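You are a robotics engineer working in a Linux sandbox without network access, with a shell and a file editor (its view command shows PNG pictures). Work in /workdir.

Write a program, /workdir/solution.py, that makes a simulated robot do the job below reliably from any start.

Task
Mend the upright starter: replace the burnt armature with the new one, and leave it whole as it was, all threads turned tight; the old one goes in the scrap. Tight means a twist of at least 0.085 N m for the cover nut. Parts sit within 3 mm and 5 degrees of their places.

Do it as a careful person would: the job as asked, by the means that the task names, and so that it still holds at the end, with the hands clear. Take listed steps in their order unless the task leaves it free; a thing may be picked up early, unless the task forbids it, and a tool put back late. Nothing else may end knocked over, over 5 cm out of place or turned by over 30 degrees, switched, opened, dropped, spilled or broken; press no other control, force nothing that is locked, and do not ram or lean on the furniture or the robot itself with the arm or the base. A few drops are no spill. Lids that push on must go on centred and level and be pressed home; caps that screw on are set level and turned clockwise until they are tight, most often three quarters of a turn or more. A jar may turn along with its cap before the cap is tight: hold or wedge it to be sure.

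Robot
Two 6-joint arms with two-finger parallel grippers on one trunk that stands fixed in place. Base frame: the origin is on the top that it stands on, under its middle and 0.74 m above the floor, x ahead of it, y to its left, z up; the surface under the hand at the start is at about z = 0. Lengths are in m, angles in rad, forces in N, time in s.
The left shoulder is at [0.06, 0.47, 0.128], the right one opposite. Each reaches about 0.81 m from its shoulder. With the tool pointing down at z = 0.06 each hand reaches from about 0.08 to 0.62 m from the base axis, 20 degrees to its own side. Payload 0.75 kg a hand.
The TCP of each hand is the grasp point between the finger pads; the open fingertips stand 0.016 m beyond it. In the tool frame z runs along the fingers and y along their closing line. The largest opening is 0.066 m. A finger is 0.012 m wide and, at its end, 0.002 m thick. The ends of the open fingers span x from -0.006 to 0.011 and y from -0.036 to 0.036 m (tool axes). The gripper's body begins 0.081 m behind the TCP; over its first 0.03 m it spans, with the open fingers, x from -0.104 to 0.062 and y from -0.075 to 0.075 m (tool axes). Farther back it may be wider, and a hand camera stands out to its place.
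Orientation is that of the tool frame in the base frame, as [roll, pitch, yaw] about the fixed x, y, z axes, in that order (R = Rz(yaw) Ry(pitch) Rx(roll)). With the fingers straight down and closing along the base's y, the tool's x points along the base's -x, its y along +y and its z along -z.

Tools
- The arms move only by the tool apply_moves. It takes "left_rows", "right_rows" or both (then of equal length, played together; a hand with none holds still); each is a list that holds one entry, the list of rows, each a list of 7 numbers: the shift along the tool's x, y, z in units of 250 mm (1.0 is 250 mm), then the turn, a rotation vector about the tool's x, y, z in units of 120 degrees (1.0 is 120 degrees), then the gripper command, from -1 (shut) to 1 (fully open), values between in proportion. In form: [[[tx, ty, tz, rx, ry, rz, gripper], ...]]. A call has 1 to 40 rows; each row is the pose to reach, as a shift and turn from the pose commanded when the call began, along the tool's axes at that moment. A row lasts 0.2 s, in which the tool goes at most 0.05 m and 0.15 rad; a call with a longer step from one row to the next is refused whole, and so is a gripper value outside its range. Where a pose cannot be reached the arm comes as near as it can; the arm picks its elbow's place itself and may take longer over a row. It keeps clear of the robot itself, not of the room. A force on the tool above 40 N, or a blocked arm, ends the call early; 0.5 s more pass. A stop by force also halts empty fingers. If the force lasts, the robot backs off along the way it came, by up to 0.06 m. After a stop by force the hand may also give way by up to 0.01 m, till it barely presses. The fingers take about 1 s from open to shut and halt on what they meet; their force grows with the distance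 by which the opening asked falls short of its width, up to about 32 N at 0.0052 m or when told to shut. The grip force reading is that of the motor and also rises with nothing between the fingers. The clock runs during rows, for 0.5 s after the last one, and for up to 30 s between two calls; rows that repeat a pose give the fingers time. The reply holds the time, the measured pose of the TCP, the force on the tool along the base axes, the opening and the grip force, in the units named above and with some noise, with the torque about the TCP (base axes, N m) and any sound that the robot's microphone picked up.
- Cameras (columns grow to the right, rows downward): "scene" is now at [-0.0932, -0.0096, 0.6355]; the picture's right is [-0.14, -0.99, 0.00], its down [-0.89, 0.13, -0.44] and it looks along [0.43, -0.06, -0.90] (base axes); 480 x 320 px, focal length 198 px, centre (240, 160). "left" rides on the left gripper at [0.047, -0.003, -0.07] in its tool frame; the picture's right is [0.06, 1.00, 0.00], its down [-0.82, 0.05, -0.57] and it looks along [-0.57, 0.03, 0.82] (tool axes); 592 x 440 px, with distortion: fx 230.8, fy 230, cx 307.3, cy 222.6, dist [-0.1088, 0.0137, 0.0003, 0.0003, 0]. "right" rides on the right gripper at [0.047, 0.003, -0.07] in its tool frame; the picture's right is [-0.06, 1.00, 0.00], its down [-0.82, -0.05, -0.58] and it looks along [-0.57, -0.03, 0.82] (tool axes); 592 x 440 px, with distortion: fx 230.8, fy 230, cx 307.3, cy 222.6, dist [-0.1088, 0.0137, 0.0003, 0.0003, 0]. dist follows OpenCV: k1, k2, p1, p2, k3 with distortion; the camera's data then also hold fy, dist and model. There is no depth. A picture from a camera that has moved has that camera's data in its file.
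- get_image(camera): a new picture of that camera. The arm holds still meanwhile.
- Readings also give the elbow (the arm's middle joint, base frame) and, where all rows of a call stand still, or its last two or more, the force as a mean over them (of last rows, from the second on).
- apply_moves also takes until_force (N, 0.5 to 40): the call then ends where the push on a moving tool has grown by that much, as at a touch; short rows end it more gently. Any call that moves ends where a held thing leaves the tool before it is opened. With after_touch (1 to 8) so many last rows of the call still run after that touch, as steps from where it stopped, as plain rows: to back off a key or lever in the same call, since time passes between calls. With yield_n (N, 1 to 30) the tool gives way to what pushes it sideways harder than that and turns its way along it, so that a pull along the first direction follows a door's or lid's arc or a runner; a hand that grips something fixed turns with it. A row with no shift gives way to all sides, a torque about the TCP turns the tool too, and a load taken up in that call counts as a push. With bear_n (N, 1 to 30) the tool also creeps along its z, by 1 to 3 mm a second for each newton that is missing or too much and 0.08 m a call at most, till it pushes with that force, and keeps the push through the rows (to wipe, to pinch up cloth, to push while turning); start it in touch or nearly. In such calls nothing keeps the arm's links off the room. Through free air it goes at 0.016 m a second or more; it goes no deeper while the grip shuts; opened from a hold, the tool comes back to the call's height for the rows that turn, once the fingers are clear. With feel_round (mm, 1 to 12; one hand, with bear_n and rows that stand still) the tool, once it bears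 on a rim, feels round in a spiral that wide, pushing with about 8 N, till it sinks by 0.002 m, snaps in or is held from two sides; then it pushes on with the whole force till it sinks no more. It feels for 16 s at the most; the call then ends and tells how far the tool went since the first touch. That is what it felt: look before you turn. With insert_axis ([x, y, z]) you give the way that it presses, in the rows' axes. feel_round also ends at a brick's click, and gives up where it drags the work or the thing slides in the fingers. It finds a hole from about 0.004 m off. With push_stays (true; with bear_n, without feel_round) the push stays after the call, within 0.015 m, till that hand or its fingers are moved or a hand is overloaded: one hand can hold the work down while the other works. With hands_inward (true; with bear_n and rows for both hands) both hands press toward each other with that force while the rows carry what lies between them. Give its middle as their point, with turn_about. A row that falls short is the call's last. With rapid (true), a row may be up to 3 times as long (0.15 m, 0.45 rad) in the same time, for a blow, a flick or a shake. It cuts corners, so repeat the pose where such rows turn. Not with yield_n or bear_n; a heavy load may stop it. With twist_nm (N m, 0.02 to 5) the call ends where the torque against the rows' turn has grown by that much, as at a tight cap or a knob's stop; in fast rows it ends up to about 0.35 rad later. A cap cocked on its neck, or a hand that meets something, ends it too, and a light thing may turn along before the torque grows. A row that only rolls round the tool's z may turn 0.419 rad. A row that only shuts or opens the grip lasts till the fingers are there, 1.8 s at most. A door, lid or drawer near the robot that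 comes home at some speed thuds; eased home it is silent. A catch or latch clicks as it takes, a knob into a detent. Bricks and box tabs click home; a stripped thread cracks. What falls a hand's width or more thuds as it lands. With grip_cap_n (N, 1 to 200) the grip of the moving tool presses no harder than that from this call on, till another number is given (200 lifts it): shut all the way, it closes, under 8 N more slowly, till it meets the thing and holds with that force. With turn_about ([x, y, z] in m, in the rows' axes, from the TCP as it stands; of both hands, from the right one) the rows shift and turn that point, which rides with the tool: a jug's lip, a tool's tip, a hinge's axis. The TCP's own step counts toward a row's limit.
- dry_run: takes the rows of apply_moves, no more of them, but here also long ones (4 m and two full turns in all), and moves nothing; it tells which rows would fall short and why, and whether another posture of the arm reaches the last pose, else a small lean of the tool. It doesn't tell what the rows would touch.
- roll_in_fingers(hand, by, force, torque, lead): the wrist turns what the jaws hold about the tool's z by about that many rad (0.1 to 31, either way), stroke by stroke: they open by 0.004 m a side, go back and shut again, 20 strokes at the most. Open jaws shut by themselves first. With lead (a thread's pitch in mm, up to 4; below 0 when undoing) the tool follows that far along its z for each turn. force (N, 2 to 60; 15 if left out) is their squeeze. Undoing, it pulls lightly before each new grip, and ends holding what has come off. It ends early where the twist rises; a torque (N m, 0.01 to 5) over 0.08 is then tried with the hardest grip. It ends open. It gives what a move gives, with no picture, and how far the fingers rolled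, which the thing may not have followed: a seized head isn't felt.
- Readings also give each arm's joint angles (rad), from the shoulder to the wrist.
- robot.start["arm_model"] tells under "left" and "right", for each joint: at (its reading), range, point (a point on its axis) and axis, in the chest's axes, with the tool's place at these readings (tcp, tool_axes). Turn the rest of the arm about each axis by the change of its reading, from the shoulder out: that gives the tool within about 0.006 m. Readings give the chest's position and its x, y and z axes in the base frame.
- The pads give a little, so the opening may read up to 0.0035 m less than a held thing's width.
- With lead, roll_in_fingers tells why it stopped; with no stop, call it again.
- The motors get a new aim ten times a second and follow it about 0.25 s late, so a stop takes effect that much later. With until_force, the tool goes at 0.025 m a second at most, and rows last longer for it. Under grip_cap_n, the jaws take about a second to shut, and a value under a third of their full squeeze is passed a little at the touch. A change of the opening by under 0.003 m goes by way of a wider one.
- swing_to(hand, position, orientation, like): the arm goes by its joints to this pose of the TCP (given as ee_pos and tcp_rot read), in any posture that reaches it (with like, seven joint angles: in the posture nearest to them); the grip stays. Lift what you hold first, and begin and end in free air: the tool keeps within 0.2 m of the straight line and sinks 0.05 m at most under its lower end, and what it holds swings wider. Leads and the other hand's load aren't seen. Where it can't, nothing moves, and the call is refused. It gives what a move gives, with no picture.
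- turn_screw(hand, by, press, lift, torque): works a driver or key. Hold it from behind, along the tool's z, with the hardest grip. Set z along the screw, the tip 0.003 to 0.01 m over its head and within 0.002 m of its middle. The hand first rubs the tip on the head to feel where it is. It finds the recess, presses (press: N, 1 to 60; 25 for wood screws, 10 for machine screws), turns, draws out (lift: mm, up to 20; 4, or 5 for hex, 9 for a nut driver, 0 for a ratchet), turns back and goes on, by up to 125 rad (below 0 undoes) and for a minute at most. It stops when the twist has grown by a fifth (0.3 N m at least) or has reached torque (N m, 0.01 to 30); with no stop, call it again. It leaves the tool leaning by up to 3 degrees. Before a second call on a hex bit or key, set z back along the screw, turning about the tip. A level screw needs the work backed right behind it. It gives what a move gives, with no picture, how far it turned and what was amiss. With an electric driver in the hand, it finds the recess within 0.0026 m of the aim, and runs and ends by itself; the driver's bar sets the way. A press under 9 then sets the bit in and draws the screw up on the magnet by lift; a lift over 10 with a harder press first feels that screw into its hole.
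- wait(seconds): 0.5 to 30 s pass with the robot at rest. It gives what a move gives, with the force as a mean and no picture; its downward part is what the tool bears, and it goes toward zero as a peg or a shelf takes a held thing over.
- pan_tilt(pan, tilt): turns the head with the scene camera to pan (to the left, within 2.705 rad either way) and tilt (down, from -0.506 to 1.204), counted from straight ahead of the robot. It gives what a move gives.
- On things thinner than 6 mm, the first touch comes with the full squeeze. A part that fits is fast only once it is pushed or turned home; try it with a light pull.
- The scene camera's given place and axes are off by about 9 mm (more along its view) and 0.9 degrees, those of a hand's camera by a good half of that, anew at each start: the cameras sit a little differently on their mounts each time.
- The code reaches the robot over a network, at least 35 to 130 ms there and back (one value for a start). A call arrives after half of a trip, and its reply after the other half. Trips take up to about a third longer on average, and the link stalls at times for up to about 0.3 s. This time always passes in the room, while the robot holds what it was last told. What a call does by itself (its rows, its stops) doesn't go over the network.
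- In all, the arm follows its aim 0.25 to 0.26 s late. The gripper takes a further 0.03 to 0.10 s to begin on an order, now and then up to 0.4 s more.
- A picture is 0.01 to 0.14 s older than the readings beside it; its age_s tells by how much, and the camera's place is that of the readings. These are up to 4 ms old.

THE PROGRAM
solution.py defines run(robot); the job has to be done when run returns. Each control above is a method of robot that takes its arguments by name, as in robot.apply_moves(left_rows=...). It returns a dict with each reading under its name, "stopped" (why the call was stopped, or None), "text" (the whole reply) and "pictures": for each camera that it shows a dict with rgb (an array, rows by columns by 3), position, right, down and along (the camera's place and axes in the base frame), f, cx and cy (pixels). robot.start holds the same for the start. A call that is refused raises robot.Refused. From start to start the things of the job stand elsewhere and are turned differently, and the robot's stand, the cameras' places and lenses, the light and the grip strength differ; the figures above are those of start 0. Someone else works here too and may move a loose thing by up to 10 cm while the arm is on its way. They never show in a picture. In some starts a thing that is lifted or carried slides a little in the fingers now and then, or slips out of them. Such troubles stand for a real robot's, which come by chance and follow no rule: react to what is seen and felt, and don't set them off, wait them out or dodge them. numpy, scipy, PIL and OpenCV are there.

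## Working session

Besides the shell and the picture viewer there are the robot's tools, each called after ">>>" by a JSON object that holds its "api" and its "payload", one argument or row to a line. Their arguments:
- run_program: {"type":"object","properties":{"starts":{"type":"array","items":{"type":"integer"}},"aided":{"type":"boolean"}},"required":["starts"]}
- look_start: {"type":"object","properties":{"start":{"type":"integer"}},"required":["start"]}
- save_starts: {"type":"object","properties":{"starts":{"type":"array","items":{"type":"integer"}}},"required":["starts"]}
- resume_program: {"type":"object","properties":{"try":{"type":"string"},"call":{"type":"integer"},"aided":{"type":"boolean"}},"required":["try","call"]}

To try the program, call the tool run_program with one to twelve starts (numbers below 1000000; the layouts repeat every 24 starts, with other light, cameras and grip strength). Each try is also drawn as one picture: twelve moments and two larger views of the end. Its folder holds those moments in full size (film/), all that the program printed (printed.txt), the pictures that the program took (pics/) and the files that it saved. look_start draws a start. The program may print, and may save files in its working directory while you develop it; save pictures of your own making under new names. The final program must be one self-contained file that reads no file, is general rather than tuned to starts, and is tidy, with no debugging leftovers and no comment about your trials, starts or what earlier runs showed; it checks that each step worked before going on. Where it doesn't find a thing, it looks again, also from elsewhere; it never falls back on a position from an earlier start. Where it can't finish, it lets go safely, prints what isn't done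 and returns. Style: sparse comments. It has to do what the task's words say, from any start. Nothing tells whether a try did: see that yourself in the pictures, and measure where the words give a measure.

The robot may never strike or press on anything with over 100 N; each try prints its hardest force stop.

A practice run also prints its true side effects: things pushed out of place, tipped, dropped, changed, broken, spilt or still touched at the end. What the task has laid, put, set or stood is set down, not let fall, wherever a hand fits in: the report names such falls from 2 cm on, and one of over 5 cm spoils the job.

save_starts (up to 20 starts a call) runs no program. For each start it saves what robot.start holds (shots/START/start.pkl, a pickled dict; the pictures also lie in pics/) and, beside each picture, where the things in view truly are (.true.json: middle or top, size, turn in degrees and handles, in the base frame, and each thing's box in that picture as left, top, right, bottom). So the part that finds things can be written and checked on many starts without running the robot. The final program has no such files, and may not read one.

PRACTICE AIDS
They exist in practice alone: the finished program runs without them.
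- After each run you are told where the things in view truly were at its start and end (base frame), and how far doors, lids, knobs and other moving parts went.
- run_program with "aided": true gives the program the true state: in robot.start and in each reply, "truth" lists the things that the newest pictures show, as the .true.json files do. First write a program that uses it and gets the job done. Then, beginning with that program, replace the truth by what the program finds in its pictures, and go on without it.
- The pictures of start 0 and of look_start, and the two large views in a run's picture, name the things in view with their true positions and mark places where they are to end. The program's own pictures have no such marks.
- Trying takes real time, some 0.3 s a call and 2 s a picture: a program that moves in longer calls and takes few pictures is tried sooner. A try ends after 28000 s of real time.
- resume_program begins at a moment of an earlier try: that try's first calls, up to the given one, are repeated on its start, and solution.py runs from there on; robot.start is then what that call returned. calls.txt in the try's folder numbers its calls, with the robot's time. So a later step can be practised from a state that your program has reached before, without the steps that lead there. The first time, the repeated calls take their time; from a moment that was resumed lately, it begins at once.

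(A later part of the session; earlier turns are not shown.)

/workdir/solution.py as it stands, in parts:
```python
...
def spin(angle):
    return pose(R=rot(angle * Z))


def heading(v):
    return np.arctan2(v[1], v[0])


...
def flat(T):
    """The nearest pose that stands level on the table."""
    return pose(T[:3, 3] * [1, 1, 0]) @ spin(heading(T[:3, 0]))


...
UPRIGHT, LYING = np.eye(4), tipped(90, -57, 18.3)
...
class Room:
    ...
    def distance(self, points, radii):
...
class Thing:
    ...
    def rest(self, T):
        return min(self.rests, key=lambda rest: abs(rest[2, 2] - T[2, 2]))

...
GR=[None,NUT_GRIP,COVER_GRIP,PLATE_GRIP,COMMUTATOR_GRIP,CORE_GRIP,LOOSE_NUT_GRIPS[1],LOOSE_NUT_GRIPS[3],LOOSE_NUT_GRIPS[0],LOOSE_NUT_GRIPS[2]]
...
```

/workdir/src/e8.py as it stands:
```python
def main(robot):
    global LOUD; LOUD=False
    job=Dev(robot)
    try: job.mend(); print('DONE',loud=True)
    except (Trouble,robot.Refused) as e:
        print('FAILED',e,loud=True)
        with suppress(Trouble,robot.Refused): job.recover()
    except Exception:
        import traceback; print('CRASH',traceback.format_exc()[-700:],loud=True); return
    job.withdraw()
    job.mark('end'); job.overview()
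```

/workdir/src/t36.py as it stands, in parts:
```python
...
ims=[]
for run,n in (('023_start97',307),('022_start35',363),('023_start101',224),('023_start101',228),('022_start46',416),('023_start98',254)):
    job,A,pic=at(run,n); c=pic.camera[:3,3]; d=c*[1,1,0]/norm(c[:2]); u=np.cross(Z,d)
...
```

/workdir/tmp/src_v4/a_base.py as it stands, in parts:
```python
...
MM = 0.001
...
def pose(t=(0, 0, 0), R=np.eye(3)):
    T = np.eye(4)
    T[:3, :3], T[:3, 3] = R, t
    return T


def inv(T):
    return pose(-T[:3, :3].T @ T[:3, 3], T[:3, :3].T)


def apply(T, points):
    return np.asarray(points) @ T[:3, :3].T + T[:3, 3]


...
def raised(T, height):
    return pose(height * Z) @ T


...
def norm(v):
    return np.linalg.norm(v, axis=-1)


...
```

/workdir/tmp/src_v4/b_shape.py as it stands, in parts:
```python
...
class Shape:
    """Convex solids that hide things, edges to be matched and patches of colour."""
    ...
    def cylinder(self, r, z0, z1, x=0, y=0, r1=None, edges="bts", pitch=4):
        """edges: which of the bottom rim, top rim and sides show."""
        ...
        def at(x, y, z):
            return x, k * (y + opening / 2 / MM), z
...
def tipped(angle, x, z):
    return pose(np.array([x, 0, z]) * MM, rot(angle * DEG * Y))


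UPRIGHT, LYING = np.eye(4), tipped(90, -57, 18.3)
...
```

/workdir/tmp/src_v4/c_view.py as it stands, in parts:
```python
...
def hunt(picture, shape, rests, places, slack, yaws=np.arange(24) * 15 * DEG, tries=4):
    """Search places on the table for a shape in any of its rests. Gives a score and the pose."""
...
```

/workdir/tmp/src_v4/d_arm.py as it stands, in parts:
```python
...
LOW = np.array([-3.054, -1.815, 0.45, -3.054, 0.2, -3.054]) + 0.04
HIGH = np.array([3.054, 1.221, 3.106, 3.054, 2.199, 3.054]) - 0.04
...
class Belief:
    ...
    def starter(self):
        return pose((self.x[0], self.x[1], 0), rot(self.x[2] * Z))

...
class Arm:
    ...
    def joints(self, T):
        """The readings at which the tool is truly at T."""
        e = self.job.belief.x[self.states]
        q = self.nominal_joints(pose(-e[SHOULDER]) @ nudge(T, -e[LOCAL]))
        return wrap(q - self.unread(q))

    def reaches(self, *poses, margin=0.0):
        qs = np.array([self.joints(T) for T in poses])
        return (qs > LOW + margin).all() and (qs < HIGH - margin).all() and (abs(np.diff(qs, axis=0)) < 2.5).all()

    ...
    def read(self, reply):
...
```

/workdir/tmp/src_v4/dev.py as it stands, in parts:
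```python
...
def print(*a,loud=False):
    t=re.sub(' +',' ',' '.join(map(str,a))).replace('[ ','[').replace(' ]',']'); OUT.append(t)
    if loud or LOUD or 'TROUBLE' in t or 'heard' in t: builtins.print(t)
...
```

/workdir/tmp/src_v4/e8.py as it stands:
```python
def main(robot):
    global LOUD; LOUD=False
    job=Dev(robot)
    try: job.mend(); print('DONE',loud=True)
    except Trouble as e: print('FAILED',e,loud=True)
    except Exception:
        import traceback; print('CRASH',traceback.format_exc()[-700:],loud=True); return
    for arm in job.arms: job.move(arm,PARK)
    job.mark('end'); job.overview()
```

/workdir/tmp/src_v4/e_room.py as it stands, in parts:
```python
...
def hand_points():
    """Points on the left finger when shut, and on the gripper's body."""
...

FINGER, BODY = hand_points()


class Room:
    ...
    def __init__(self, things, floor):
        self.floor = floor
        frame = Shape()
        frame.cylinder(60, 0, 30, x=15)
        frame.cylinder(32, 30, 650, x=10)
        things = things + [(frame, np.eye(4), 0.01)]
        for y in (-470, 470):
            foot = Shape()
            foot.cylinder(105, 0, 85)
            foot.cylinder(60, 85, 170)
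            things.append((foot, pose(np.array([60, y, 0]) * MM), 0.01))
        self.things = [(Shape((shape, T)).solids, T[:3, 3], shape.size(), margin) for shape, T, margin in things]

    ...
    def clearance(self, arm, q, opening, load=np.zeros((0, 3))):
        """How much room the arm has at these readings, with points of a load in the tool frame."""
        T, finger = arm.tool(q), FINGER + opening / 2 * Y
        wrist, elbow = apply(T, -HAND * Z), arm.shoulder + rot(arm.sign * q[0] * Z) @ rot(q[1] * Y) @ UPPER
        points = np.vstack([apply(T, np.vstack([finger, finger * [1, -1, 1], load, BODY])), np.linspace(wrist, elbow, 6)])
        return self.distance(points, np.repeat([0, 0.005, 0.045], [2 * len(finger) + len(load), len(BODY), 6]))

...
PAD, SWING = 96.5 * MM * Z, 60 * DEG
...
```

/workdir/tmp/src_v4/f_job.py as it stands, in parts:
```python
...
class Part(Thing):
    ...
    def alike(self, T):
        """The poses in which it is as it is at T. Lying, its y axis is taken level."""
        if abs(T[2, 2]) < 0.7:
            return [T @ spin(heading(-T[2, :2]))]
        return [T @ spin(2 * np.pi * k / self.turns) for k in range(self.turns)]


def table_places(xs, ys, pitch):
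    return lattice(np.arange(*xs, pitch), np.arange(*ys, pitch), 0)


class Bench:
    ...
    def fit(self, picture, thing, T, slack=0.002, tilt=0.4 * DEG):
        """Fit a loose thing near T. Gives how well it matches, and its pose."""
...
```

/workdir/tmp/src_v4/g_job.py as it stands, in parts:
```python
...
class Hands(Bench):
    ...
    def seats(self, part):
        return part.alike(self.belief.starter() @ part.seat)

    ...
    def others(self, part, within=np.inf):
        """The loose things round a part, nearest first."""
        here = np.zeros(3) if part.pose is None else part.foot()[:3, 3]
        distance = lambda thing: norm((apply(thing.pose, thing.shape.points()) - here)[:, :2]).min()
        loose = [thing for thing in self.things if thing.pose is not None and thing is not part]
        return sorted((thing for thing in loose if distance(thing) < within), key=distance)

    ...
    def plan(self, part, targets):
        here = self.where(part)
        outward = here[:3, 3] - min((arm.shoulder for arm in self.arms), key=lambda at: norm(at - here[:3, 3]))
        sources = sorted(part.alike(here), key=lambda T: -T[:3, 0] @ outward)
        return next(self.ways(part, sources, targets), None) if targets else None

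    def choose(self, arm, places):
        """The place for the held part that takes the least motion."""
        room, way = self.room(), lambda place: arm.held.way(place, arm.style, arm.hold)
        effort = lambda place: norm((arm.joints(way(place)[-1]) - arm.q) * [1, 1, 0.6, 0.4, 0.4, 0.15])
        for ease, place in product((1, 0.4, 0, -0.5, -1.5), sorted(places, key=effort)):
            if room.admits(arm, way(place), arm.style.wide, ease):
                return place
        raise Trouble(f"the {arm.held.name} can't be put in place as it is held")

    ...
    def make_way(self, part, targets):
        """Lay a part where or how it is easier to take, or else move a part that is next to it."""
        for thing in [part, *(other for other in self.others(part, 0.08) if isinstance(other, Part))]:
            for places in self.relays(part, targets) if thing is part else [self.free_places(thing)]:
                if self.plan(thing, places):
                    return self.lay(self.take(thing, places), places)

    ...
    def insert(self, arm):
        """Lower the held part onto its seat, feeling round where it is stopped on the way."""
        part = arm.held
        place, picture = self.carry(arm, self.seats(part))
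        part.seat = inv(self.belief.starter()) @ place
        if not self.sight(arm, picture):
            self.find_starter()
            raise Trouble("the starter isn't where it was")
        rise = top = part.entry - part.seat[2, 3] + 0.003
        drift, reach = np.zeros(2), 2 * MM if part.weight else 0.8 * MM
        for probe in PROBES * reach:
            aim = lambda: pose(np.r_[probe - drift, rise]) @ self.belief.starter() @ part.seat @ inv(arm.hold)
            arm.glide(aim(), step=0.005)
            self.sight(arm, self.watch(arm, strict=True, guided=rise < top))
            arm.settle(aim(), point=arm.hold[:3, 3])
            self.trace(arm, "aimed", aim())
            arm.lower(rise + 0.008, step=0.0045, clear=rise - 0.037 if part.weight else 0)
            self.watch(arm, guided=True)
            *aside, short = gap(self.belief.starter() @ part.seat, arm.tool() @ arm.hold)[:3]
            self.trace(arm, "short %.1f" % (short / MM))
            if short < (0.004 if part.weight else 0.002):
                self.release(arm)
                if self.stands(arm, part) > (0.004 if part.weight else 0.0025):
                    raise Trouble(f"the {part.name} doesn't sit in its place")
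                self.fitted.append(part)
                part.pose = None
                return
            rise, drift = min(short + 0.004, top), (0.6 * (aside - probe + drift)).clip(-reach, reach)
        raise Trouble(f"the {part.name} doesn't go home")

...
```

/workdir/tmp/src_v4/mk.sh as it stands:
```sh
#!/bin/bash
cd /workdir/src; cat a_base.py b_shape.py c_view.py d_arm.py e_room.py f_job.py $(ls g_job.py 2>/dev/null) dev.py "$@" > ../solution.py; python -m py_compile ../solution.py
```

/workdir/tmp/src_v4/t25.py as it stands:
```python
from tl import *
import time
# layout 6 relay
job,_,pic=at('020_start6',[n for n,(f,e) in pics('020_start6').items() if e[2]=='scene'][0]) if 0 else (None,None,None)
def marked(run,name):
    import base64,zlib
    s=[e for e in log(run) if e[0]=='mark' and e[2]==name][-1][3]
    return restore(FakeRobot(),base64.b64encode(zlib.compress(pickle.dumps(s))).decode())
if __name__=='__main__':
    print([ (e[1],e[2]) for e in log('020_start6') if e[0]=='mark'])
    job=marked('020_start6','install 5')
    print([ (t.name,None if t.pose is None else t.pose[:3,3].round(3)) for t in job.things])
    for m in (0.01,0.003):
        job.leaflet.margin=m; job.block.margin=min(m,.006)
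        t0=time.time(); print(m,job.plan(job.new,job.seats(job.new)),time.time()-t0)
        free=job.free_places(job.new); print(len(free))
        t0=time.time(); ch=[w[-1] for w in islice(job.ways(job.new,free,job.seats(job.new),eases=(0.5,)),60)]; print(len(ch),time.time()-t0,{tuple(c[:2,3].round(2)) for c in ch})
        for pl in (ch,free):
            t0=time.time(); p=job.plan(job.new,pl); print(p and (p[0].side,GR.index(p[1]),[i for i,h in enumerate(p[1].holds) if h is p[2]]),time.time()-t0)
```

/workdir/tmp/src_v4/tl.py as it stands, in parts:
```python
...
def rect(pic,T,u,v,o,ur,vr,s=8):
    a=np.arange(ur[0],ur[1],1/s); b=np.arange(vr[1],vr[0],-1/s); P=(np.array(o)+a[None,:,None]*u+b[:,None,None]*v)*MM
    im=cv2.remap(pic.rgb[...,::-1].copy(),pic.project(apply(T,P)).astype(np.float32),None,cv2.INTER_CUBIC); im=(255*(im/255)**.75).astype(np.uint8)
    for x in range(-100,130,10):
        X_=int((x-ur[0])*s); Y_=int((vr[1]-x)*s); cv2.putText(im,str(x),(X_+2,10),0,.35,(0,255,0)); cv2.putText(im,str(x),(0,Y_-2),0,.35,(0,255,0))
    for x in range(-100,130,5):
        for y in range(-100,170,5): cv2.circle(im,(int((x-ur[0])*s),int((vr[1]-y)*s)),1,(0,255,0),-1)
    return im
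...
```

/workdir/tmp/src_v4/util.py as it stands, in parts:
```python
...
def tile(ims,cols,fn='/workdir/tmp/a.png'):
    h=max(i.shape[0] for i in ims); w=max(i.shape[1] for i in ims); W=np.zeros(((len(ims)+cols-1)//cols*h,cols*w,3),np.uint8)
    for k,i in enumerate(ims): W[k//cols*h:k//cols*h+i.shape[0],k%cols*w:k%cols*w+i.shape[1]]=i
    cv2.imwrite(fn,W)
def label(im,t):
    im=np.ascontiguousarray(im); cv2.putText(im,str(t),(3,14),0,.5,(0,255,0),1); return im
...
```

View /workdir/tmp/a.png

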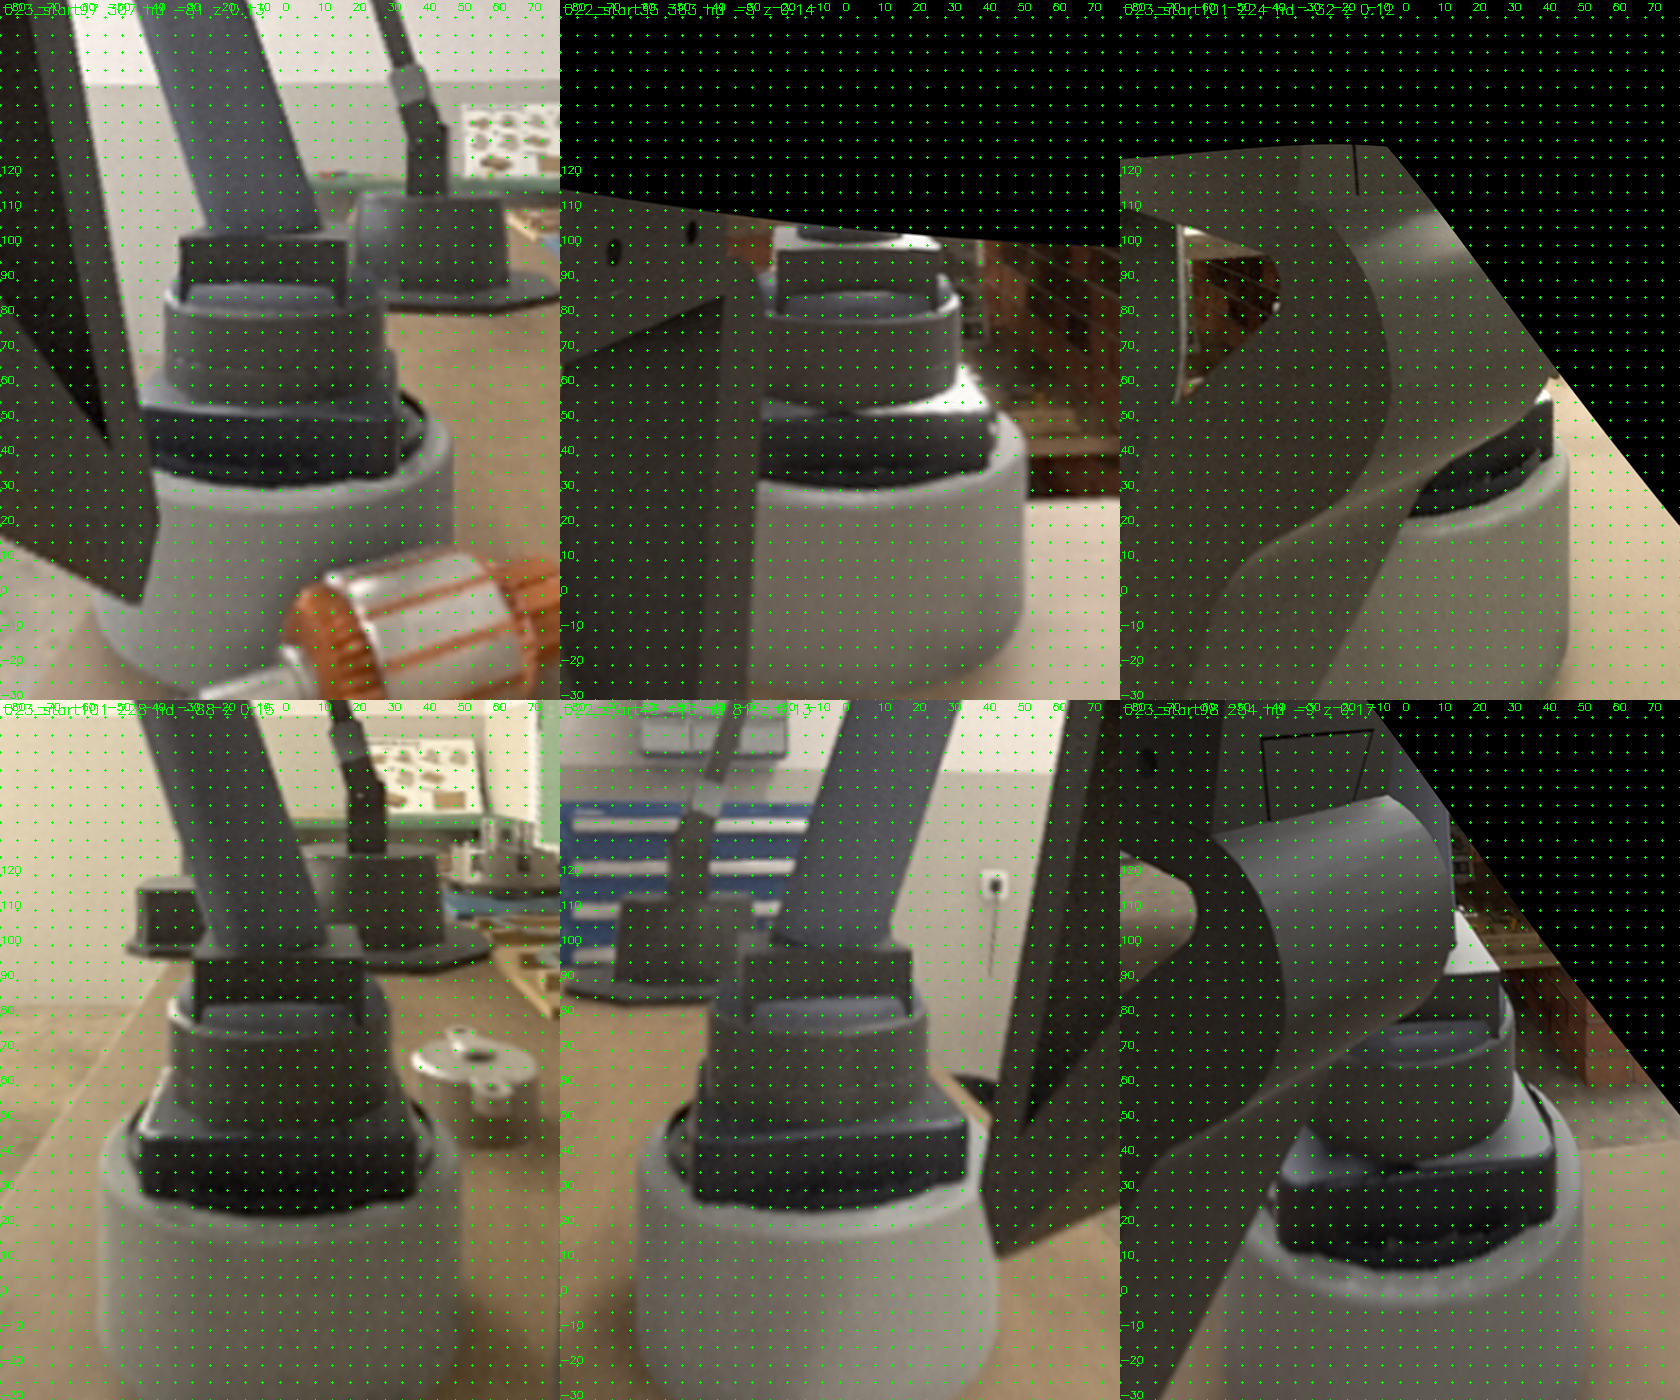

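```bash
cd /workdir/src; python - <<'EOF'
import re
p='e_room.py'; s=open(p).read()
s=s.replace('''        frame = Shape()
        frame.cylinder(60, 0, 30, x=15)
        frame.cylinder(32, 30, 650, x=10)
        things = things + [(frame, np.eye(4), 0.01)]
        for y in (-470, 470):
            foot = Shape()
            foot.cylinder(105, 0, 85)
            foot.cylinder(60, 85, 170)
            things.append((foot, pose(np.array([60, y, 0]) * MM), 0.01))
''','''        things = things + STANDS
''')
s=s.replace('''FINGER, BODY = hand_points()
''','''def tower(*storeys):
    s, z = Shape(), 0
    for r, top in storeys:
        s.cylinder(r, z, top)
        z = top
    return s


FINGER, BODY = hand_points()
STANDS = [(tower((50, 60), (33, 103)), UPRIGHT, 0.005), (tower((18, 550)), tipped(-12, -5, 100), 0.012),
          *((tower((105, 85), (60, 170)), pose((0.06, y, 0)), 0.01) for y in (-0.47, 0.47))]
''')
open(p,'w').write(s)
p='g_job.py'; s=open(p).read()
s=s.replace('''        """The place for the held part that takes the least motion."""
        room, way = self.room(), lambda place: arm.held.way(place, arm.style, arm.hold)
        effort = lambda place: norm((arm.joints(way(place)[-1]) - arm.q) * [1, 1, 0.6, 0.4, 0.4, 0.15])
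        for ease, place in product((1, 0.4, 0, -0.5, -1.5), sorted(places, key=effort)):
''','''        """The place for the held part that takes the least motion and leaves the fingers room."""
        room, way = self.room(), lambda place: arm.held.way(place, arm.style, arm.hold)
        effort = lambda place: norm((arm.joints(way(place)[-1]) - arm.q) * [1, 1, 0.6, 0.4, 0.4, 0.15])
        spare = lambda place: min(room.clearance(arm, arm.joints(raised(way(place)[0], 0.008)), arm.style.wide), 0.005)
        cost = lambda place: effort(place) - (500 * spare(place) if place[2, 3] > 0.026 else 0)
        for ease, place in product((1, 0.4, 0, -0.5, -1.5), sorted(places, key=cost)):
''')
open(p,'w').write(s)
EOF
./mk.sh e8.py; cat > t37.py <<'EOF'
from t34 import *
for d in sorted(glob.glob('/workdir/runs/02[0-3]_start*')):
    run=d.split('/')[-1]
    try: L=open(d+'/out.txt').read().split('\n')
    except Exception: continue
    i=[k for k,l in enumerate(L) if 'MARK install 5' in l]
    if not i: continue
    L=L[i[0]+1:]; j=[k for k,l in enumerate(L) if 'MARK' in l]; L=L[:j[0]] if j else L
    k=[k for k,l in enumerate(L) if ' aimed ' in l]
    if not k: continue
    n=int(L[k[0]-1].split()[0])
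    job,A,pic=at(run,n); part=A.held
    def st(seat):
        T=seat@inv(A.hold); S=inv(job.belief.starter())@T
        f=FINGER+A.opening/2*Y; P=apply(S,np.vstack([f,f*[1,-1,1]]))
        q=A.joints(T)
        return 'stud %5.1f lim %.2f'%(1e3*min((norm(P[:,:2]-[k*.035,0])-.0024)[P[:,2]<.159].min() for k in(-1,1)),min((q-LOW).min(),(HIGH-q).min()))
    try: new=st(job.choose(A,job.seats(part)))
    except Trouble as e: new=e
    print(run,st(job.belief.starter()@part.seat),'->',new)
EOF
python t37.py; cat t32.py
```

```text
020_start1 stud 4.6 lim 0.69 -> stud 4.6 lim 0.69
020_start10 stud 12.9 lim 0.69 -> stud 12.9 lim 0.69
020_start11 stud 9.5 lim 0.85 -> stud 9.5 lim 0.85
020_start12 stud 3.5 lim 0.13 -> stud 3.5 lim 0.13
020_start13 stud 3.3 lim 0.57 -> stud 3.3 lim 0.57
020_start16 stud 3.4 lim 0.69 -> stud 3.4 lim 0.69
020_start17 stud 3.3 lim 0.30 -> stud 3.3 lim 0.30
020_start3 stud 4.7 lim 0.61 -> stud 3.9 lim 0.72
020_start4 stud 12.6 lim 0.49 -> stud 12.6 lim 0.49
020_start7 stud 13.9 lim 0.22 -> stud 13.9 lim 0.22
020_start8 stud 2.6 lim 0.46 -> stud 11.7 lim 0.57
021_start10 stud 12.8 lim 0.70 -> stud 12.8 lim 0.70
021_start16 stud 3.4 lim 0.69 -> stud 3.4 lim 0.69
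021_start18 stud 3.7 lim 0.50 -> stud 3.7 lim 0.50
021_start19 stud 3.6 lim 0.52 -> stud 3.6 lim 0.52
021_start20 stud 6.3 lim 0.33 -> stud 7.8 lim 0.56
021_start21 stud -0.6 lim 0.52 -> stud 11.7 lim 0.43
021_start22 stud 5.4 lim 0.61 -> stud 6.8 lim 0.79
021_start23 stud 12.8 lim 0.58 -> stud 12.8 lim 0.58
021_start6 stud 5.2 lim 0.65 -> stud 3.4 lim 0.73
022_start28 stud 3.6 lim 0.20 -> stud 3.6 lim 0.20
022_start30 stud 2.7 lim 0.69 -> stud 11.9 lim 0.83
022_start32 stud 3.2 lim 0.51 -> stud 3.2 lim 0.51
022_start35 stud 2.7 lim 0.69 -> stud 2.7 lim 0.69
022_start37 stud -1.0 lim 0.62 -> stud 3.1 lim 0.69
022_start41 stud 3.3 lim 0.27 -> stud 3.3 lim 0.27
022_start43 stud 2.5 lim 0.90 -> stud 11.5 lim 0.75
022_start44 stud 7.0 lim 0.57 -> stud 7.0 lim 0.57
022_start45 stud 6.0 lim 0.18 -> stud 3.2 lim 0.73
022_start46 stud 1.8 lim 0.75 -> stud 4.7 lim 0.78
022_start47 stud 3.9 lim 0.59 -> stud 3.9 lim 0.59
023_start100 stud 5.1 lim 0.68 -> stud 11.9 lim 0.65
023_start101 stud 12.1 lim 0.32 -> stud 12.1 lim 0.32
023_start102 stud 7.8 lim 0.51 -> stud 11.7 lim 0.81
023_start103 stud 14.4 lim 0.22 -> stud 14.4 lim 0.22
023_start104 stud 4.0 lim 0.62 -> stud 4.0 lim 0.62
023_start105 stud 3.3 lim 0.65 -> stud 3.3 lim 0.65
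023_start106 stud 12.1 lim 0.77 -> stud 12.1 lim 0.77
023_start107 stud 2.8 lim 0.69 -> stud 2.8 lim 0.69
023_start96 stud 11.0 lim 0.33 -> stud 11.0 lim 0.33
023_start98 stud -1.2 lim 0.45 -> stud 4.5 lim 0.60
023_start99 stud 0.6 lim 0.69 -> stud 4.7 lim 0.70
from t25 import marked
from tl import *
import solution,time; solution.LOUD=False
from builtins import print
from multiprocessing import Pool
def one(a):
    run,seed=a
    job=marked(run,'run_down 4'); nut=job.nuts[1]; rng=np.random.default_rng(seed); S=job.belief.starter()
    for t in (job.block,job.tray,job.leaflet): t.margin=0.003
    rest=NUT_RESTS[seed%3]; onplate=seed%2
    room=job.room(nut)
    while 1:
        if onplate: p=apply(S,[rng.uniform(-.068,.068),rng.uniform(-.05,.05),.0105])
        else: p=S[:3,3]+[rng.uniform(-.2,.2),rng.uniform(-.25,.2),0]
        if norm((p-S[:3,3])[:2])>.03 and room.distance(p[None]+[0,0,.01],np.array([.005]))>0: break
    nut.pose=pose(p)@spin(rng.uniform(0,7))@rest; out=[]
    def take(part,places):
        arm,grip,hold,here=job.plan(part,places); arm.held,arm.style,arm.hold=part,grip,hold; arm.q=arm.joints(part.way(here,grip,hold)[-1]); part.pose=None; out.append(GR.index(grip)); return arm
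    def lay(arm,places):
        part=arm.held; T=job.choose(arm,places); part.pose=flat(part.foot(T))@part.rest(T); arm.held=None
        if part is nut and -.6<T[2,2]<-.4: part.pose=flat(T@inv(NUT_LEANS[1]))@NUT_RESTS[1]
    job.take,job.lay=take,lay; t0=time.time(); ok=False
    for i in range(5):
        if job.plan(nut,job.seats(nut)): ok=True; break
        n=len(out); job.make_way(nut,job.seats(nut))
        if len(out)==n: break
    return run[4:],seed%3,onplate,ok,out,(apply(inv(S),p)*1e3).round() if onplate else p.round(3),time.time()-t0
if __name__=='__main__':
    R=Pool(os.cpu_count()).map(one,[(r,s+100*i) for i,r in enumerate(('021_start18','021_start20','021_start21','021_start22','021_start16','021_start6')) for s in range(12)])
    for pl in (0,1):
        for rest in range(3):
            r=[x for x in R if x[1]==rest and x[2]==pl]; print('plate',pl,'rest',rest,sum(x[3] for x in r),'/',len(r),'moves',np.bincount([len(x[4]) for x in r if x[3]]),'tmax %.0f'%max(x[-1] for x in r))
            for x in r:
                if not x[3]: print('     ',x[0],x[4],x[5])
```

```bash
cd /workdir/src; python - <<'EOF'
p='g_job.py'; s=open(p).read()
s=s.replace("if short < (0.004 if part.weight else 0.002):","if short < (0.01 if part.weight else 0.002):")
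open(p,'w').write(s)
EOF
./mk.sh e8.py; nproc; cat > t38.py <<'EOF'
from t25 import marked
from tl import *
import solution,time; solution.LOUD=False
from builtins import print
from multiprocessing import Pool
def sim(job,part,targets):
    out=[]
    def take(part,places):
        arm,grip,hold,here=job.plan(part,places); arm.held,arm.style,arm.hold=part,grip,hold; arm.q=arm.joints(part.way(here,grip,hold)[-1]); part.pose=None; out.append((job.things.index(part),GR.index(grip))); return arm
    def lay(arm,places):
        part=arm.held; T=job.choose(arm,places); part.pose=flat(part.foot(T))@part.rest(T); arm.held=None
    job.take,job.lay=take,lay
    for i in range(5):
        if job.plan(part,targets): return True,out
        n=len(out); job.make_way(part,targets)
        if len(out)==n: break
    return False,out
def one(a):
    run,seed=a
    job=marked(run,'install 5'); part=job.new; rng=np.random.default_rng(seed); p0=part.foot()
    for t in job.others(part): t.margin=0.003
    room=job.room(part); room.things=[(a,b,c,0) for a,b,c,d in room.things]; room.floor=-1
    z=np.linspace(2,110,28); r=np.interp(z,[0,34,43,76,85,102,102.1,113],[5,5,18,18,11,11,4,4])*MM
    while seed>=0:
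        d=rng.uniform(.05,.1); a=rng.uniform(0,7)
        part.pose=pose(d*np.array([np.cos(a),np.sin(a),0]))@p0@spin(rng.uniform(-1.6,1.6))@LYING
        if part.foot()[0,3]>-.02 and room.distance(apply(part.pose,z[:,None]*Z*MM),r)>0: break
    t0=time.time(); f=part.foot()[:3,3]; gapmm=room.distance(apply(part.pose,z[:,None]*Z*MM),r)*1e3
    if seed<0: part.pose=at('023_start97',331)[0].new.pose
    P=part.pose.copy(); ok,out=sim(job,part,job.seats(part))
    return run[4:],seed,ok,out,f.round(3),round(np.degrees(heading(P[:3,2]))),round(gapmm,1),round(time.time()-t0)
if __name__=='__main__':
    print(one(('023_start97',-1)))
    runs=['023_start%d'%k for k in range(96,108)]+['022_start%d'%k for k in (37,41,44,45,47)]+['021_start%d'%k for k in (16,18,19,20,22)]
    R=Pool(os.cpu_count()).map(one,[(r,s+100*i) for i,r in enumerate(runs) for s in range(6)],1)
    print(sum(x[2] for x in R),'/',len(R),np.bincount([len(x[3]) for x in R if x[2]]))
    for x in R:
        if not x[2]: print(x)
EOF
time python t38.py
```

```text
2Traceback (most recent call last):
  File "/workdir/src/t38.py", line 33, in <module>
    print(one(('023_start97',-1)))
          ~~~^^^^^^^^^^^^^^^^^^^^
  File "/workdir/src/t38.py", line 20, in one
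    job=marked(run,'install 5'); part=job.new; rng=np.random.default_rng(seed); p0=part.foot()
                                                   ~~~~~~~~~~~~~~~~~~~~~^^^^^^
  File "numpy/random/_generator.pyx", line 5082, in numpy.random._generator.default_rng
  File "numpy/random/_pcg64.pyx", line 123, in numpy.random._pcg64.PCG64.__init__
  File "numpy/random/bit_generator.pyx", line 535, in numpy.random.bit_generator.BitGenerator.__init__
  File "numpy/random/bit_generator.pyx", line 315, in numpy.random.bit_generator.SeedSequence.__init__
  File "numpy/random/bit_generator.pyx", line 389, in numpy.random.bit_generator.SeedSequence.get_assembled_entropy
  File "numpy/random/bit_generator.pyx", line 140, in numpy.random.bit_generator._coerce_to_uint32_array
  File "numpy/random/bit_generator.pyx", line 70, in numpy.random.bit_generator._int_to_uint32_array
ValueError: expected non-negative integer

real	0m0.477s
user	0m0.596s
sys	0m0.064s
```

```bash
cd /workdir/src; sed -i 's/default_rng(seed); p0/default_rng(abs(seed)); p0/' t38.py; time OMP_NUM_THREADS=1 timeout 570 python t38.py
```

```text
('start97', -1, False, [], array([ 0.14, -0.06,  0.  ]), 36, 30.0, 5)
129 / 132 [123   6]
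('start101', 503, False, [], array([ 0.06, -0.06,  0.  ]), 58, np.float64(14.3), 5)
('start107', 1100, False, [(1, 3), (1, 3), (1, 3), (1, 3), (1, 3)], array([ 0.06, -0.03,  0.  ]), -129, np.float64(1.0), 28)
('start37', 1204, False, [], array([ 0.45, -0.03,  0.  ]), 86, np.float64(1.1), 4)
real	1m9.803s
user	2m12.269s
sys	0m0.551s
```

```bash
cd /workdir/src; cat > t39.py <<'EOF'
from t38 import *
job=marked('023_start97','install 5'); part=job.new; part.pose=at('023_start97',331)[0].new.pose
print(part.foot()[:3,3],apply(part.pose,[PAD,0*Z,.06*Z]),np.degrees(heading(part.pose[:3,2])))
room=job.room(part); here=part.alike(part.pose)[0]
for grip in part.grips:
    for i,hold in enumerate(grip.holds):
        for arm in job.arms:
            W=part.way(here,grip,hold)
            if arm.reaches(*W,margin=.01): print(GR.index(grip),i,arm.side,[round(room.clearance(arm,arm.joints(T),grip.wide)*1e3) for T in W])
EOF
python t39.py
```

```text
[ 0.03 -0.05  0.  ] [[ 0.07 -0.03  0.02]
 [-0.01 -0.09  0.02]
 [ 0.04 -0.05  0.02]] 35.878010173218414
5 0 left [-33, -34]
5 0 right [-33, -34]
5 1 left [-31, -30]
5 1 right [-31, -30]
5 2 left [-29, -24]
5 2 right [-29, -24]
5 3 left [-31, -30]
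5 3 right [-31, -30]
5 4 left [-32, -30]
5 4 right [-31, -30]
5 5 left [-34, -33]
5 5 right [-30, -33]
5 6 left [-25, -16]
5 6 right [-25, -16]
5 7 left [-24, -16]
5 7 right [-24, -16]
5 8 right [-24, -28]
5 9 right [-24, -22]
5 10 left [-18, -10]
5 10 right [-18, -10]
5 11 left [-18, -10]
5 11 right [-18, -10]
5 12 left [-18, -11]
5 12 right [-18, -11]
5 13 left [-18, -11]
5 13 right [-18, -11]
5 14 right [-18, -11]
5 15 right [-18, -11]
5 16 left [-18, -12]
5 16 right [-18, -12]
5 17 left [-18, -12]
5 17 right [-18, -12]
5 18 right [-18, -12]
5 19 right [-18, -12]
5 20 left [-39, -32]
5 20 right [-39, -32]
5 21 left [-44, -37]
5 21 right [-44, -37]
5 22 left [-31, -27]
5 22 right [-31, -27]
5 23 left [-32, -32]
5 23 right [-32, -32]
5 24 left [-55, -51]
5 24 right [-37, -38]
5 25 left [-60, -57]
5 25 right [-32, -34]
5 26 left [-31, -24]
5 26 right [-31, -24]
5 27 left [-30, -23]
5 27 right [-30, -23]
5 28 left [-39, -46]
5 28 right [-30, -26]
5 29 left [-34, -40]
5 29 right [-31, -22]
4 0 left [-19, -19, -22, -26, -32, -28, -27, -27]
4 0 right [-19, -19, -22, -26, -32, -28, -27, -27]
4 1 left [-32, -32, -33, -29, -32, -26, -28, -27]
4 1 right [-32, -32, -33, -29, -32, -26, -28, -27]
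4 2 left [-11, -9, -8, -13, -20, -28, -26, -26]
4 2 right [-11, -9, -8, -13, -20, -28, -26, -26]
4 3 left [-26, -26, -29, -33, -29, -31, -29, -27]
4 3 right [-26, -26, -29, -33, -29, -31, -29, -27]
4 4 left [-30, -30, -27, -32, -30, -31, -28, -25]
4 4 right [-30, -30, -27, -32, -30, -31, -28, -25]
4 5 left [-13, -12, -15, -19, -26, -30, -29, -27]
4 5 right [-13, -12, -15, -19, -26, -30, -29, -27]
4 6 left [-34, -34, -33, -31, -30, -28, -29, -28]
4 6 right [-34, -34, -33, -31, -30, -28, -29, -28]
4 7 left [-9, -7, -7, -6, -6, -16, -26, -23]
4 7 right [-9, -7, -7, -6, -6, -16, -26, -23]
4 8 right [-32, -33, -31, -33, -29, -29, -29, -27]
4 9 left [-28, -30, -29, -31, -31, -30, -31, -30]
4 9 right [-28, -30, -29, -31, -31, -30, -27, -25]
4 10 left [-10, -9, -9, -6, -12, -21, -29, -27]
4 10 right [-10, -9, -9, -6, -12, -21, -29, -27]
4 11 right [-29, -31, -31, -31, -32, -29, -24, -25]
```

```bash
cd /workdir/src; cat > t40.py <<'EOF'
from tl import *
ims=[]
def best(job,pic,thing,rest,c):
    places=np.array(c)+table_places((-0.03,0.031),(-0.03,0.031),0.003)
    sc,T=hunt(pic,thing.shape,[rest],places,0.003,tries=6); return job.fit(pic,thing,T)
for run,n,name,z in (('022_start46',203,'cover',34),('022_start46',199,'cover',34),('022_start35',373,'plate',12),('022_start35',369,'plate',12)):
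    job,A,pic=at(run,n); th=getattr(job,name); c=th.pose[:3,3]*[1,1,0]; th.rests=[th.rests[0],tipped(180,0,z)]
    sh,T=best(job,pic,th,th.rests[1],c); print(sh,T[:3,3]*1e3,T[2,2])
    V=inv(pic.camera)@T
    for zz in ((0,20) if name=='cover' else (-4,0)): ims.append(label(rect(pic,V,X,Y,(0,0,zz),(-45,45),(-32,32),s=6),'      %s z=%d'%(n,zz)))
tile(ims,4)
EOF
python t40.py
```

```text
203 spot end cover 0.67 m 0 [-0.01 0. -0.01] [-0.02 -0.02 0.02] 0.44 -1.00
0.6703995130222242 [141.16 222.18 34.17] -0.9999975326769066
199 spot end cover 0.47 m 19 [-12.36 20.24 4.9] [-0.07 0.29 8.89] -0.01 -1.00
0.0 [141.73 221.67 33.42] -0.9999929271295858
373 spot brush plate 0.55 m 0 [0. 0.01 0.11] [0. 0.05 -0.03] 0.77 -1.00
0.5455260223825945 [196.85 -0.56 11.78] -0.9999986199458272
369 spot brush plate 0.64 m 0 [-0. -0. -0.01] [-0.04 -0.06 -0.02] 0.82 -1.00
0.6410980119880969 [197.59 -1. 12.01] -0.9999952092163031
```

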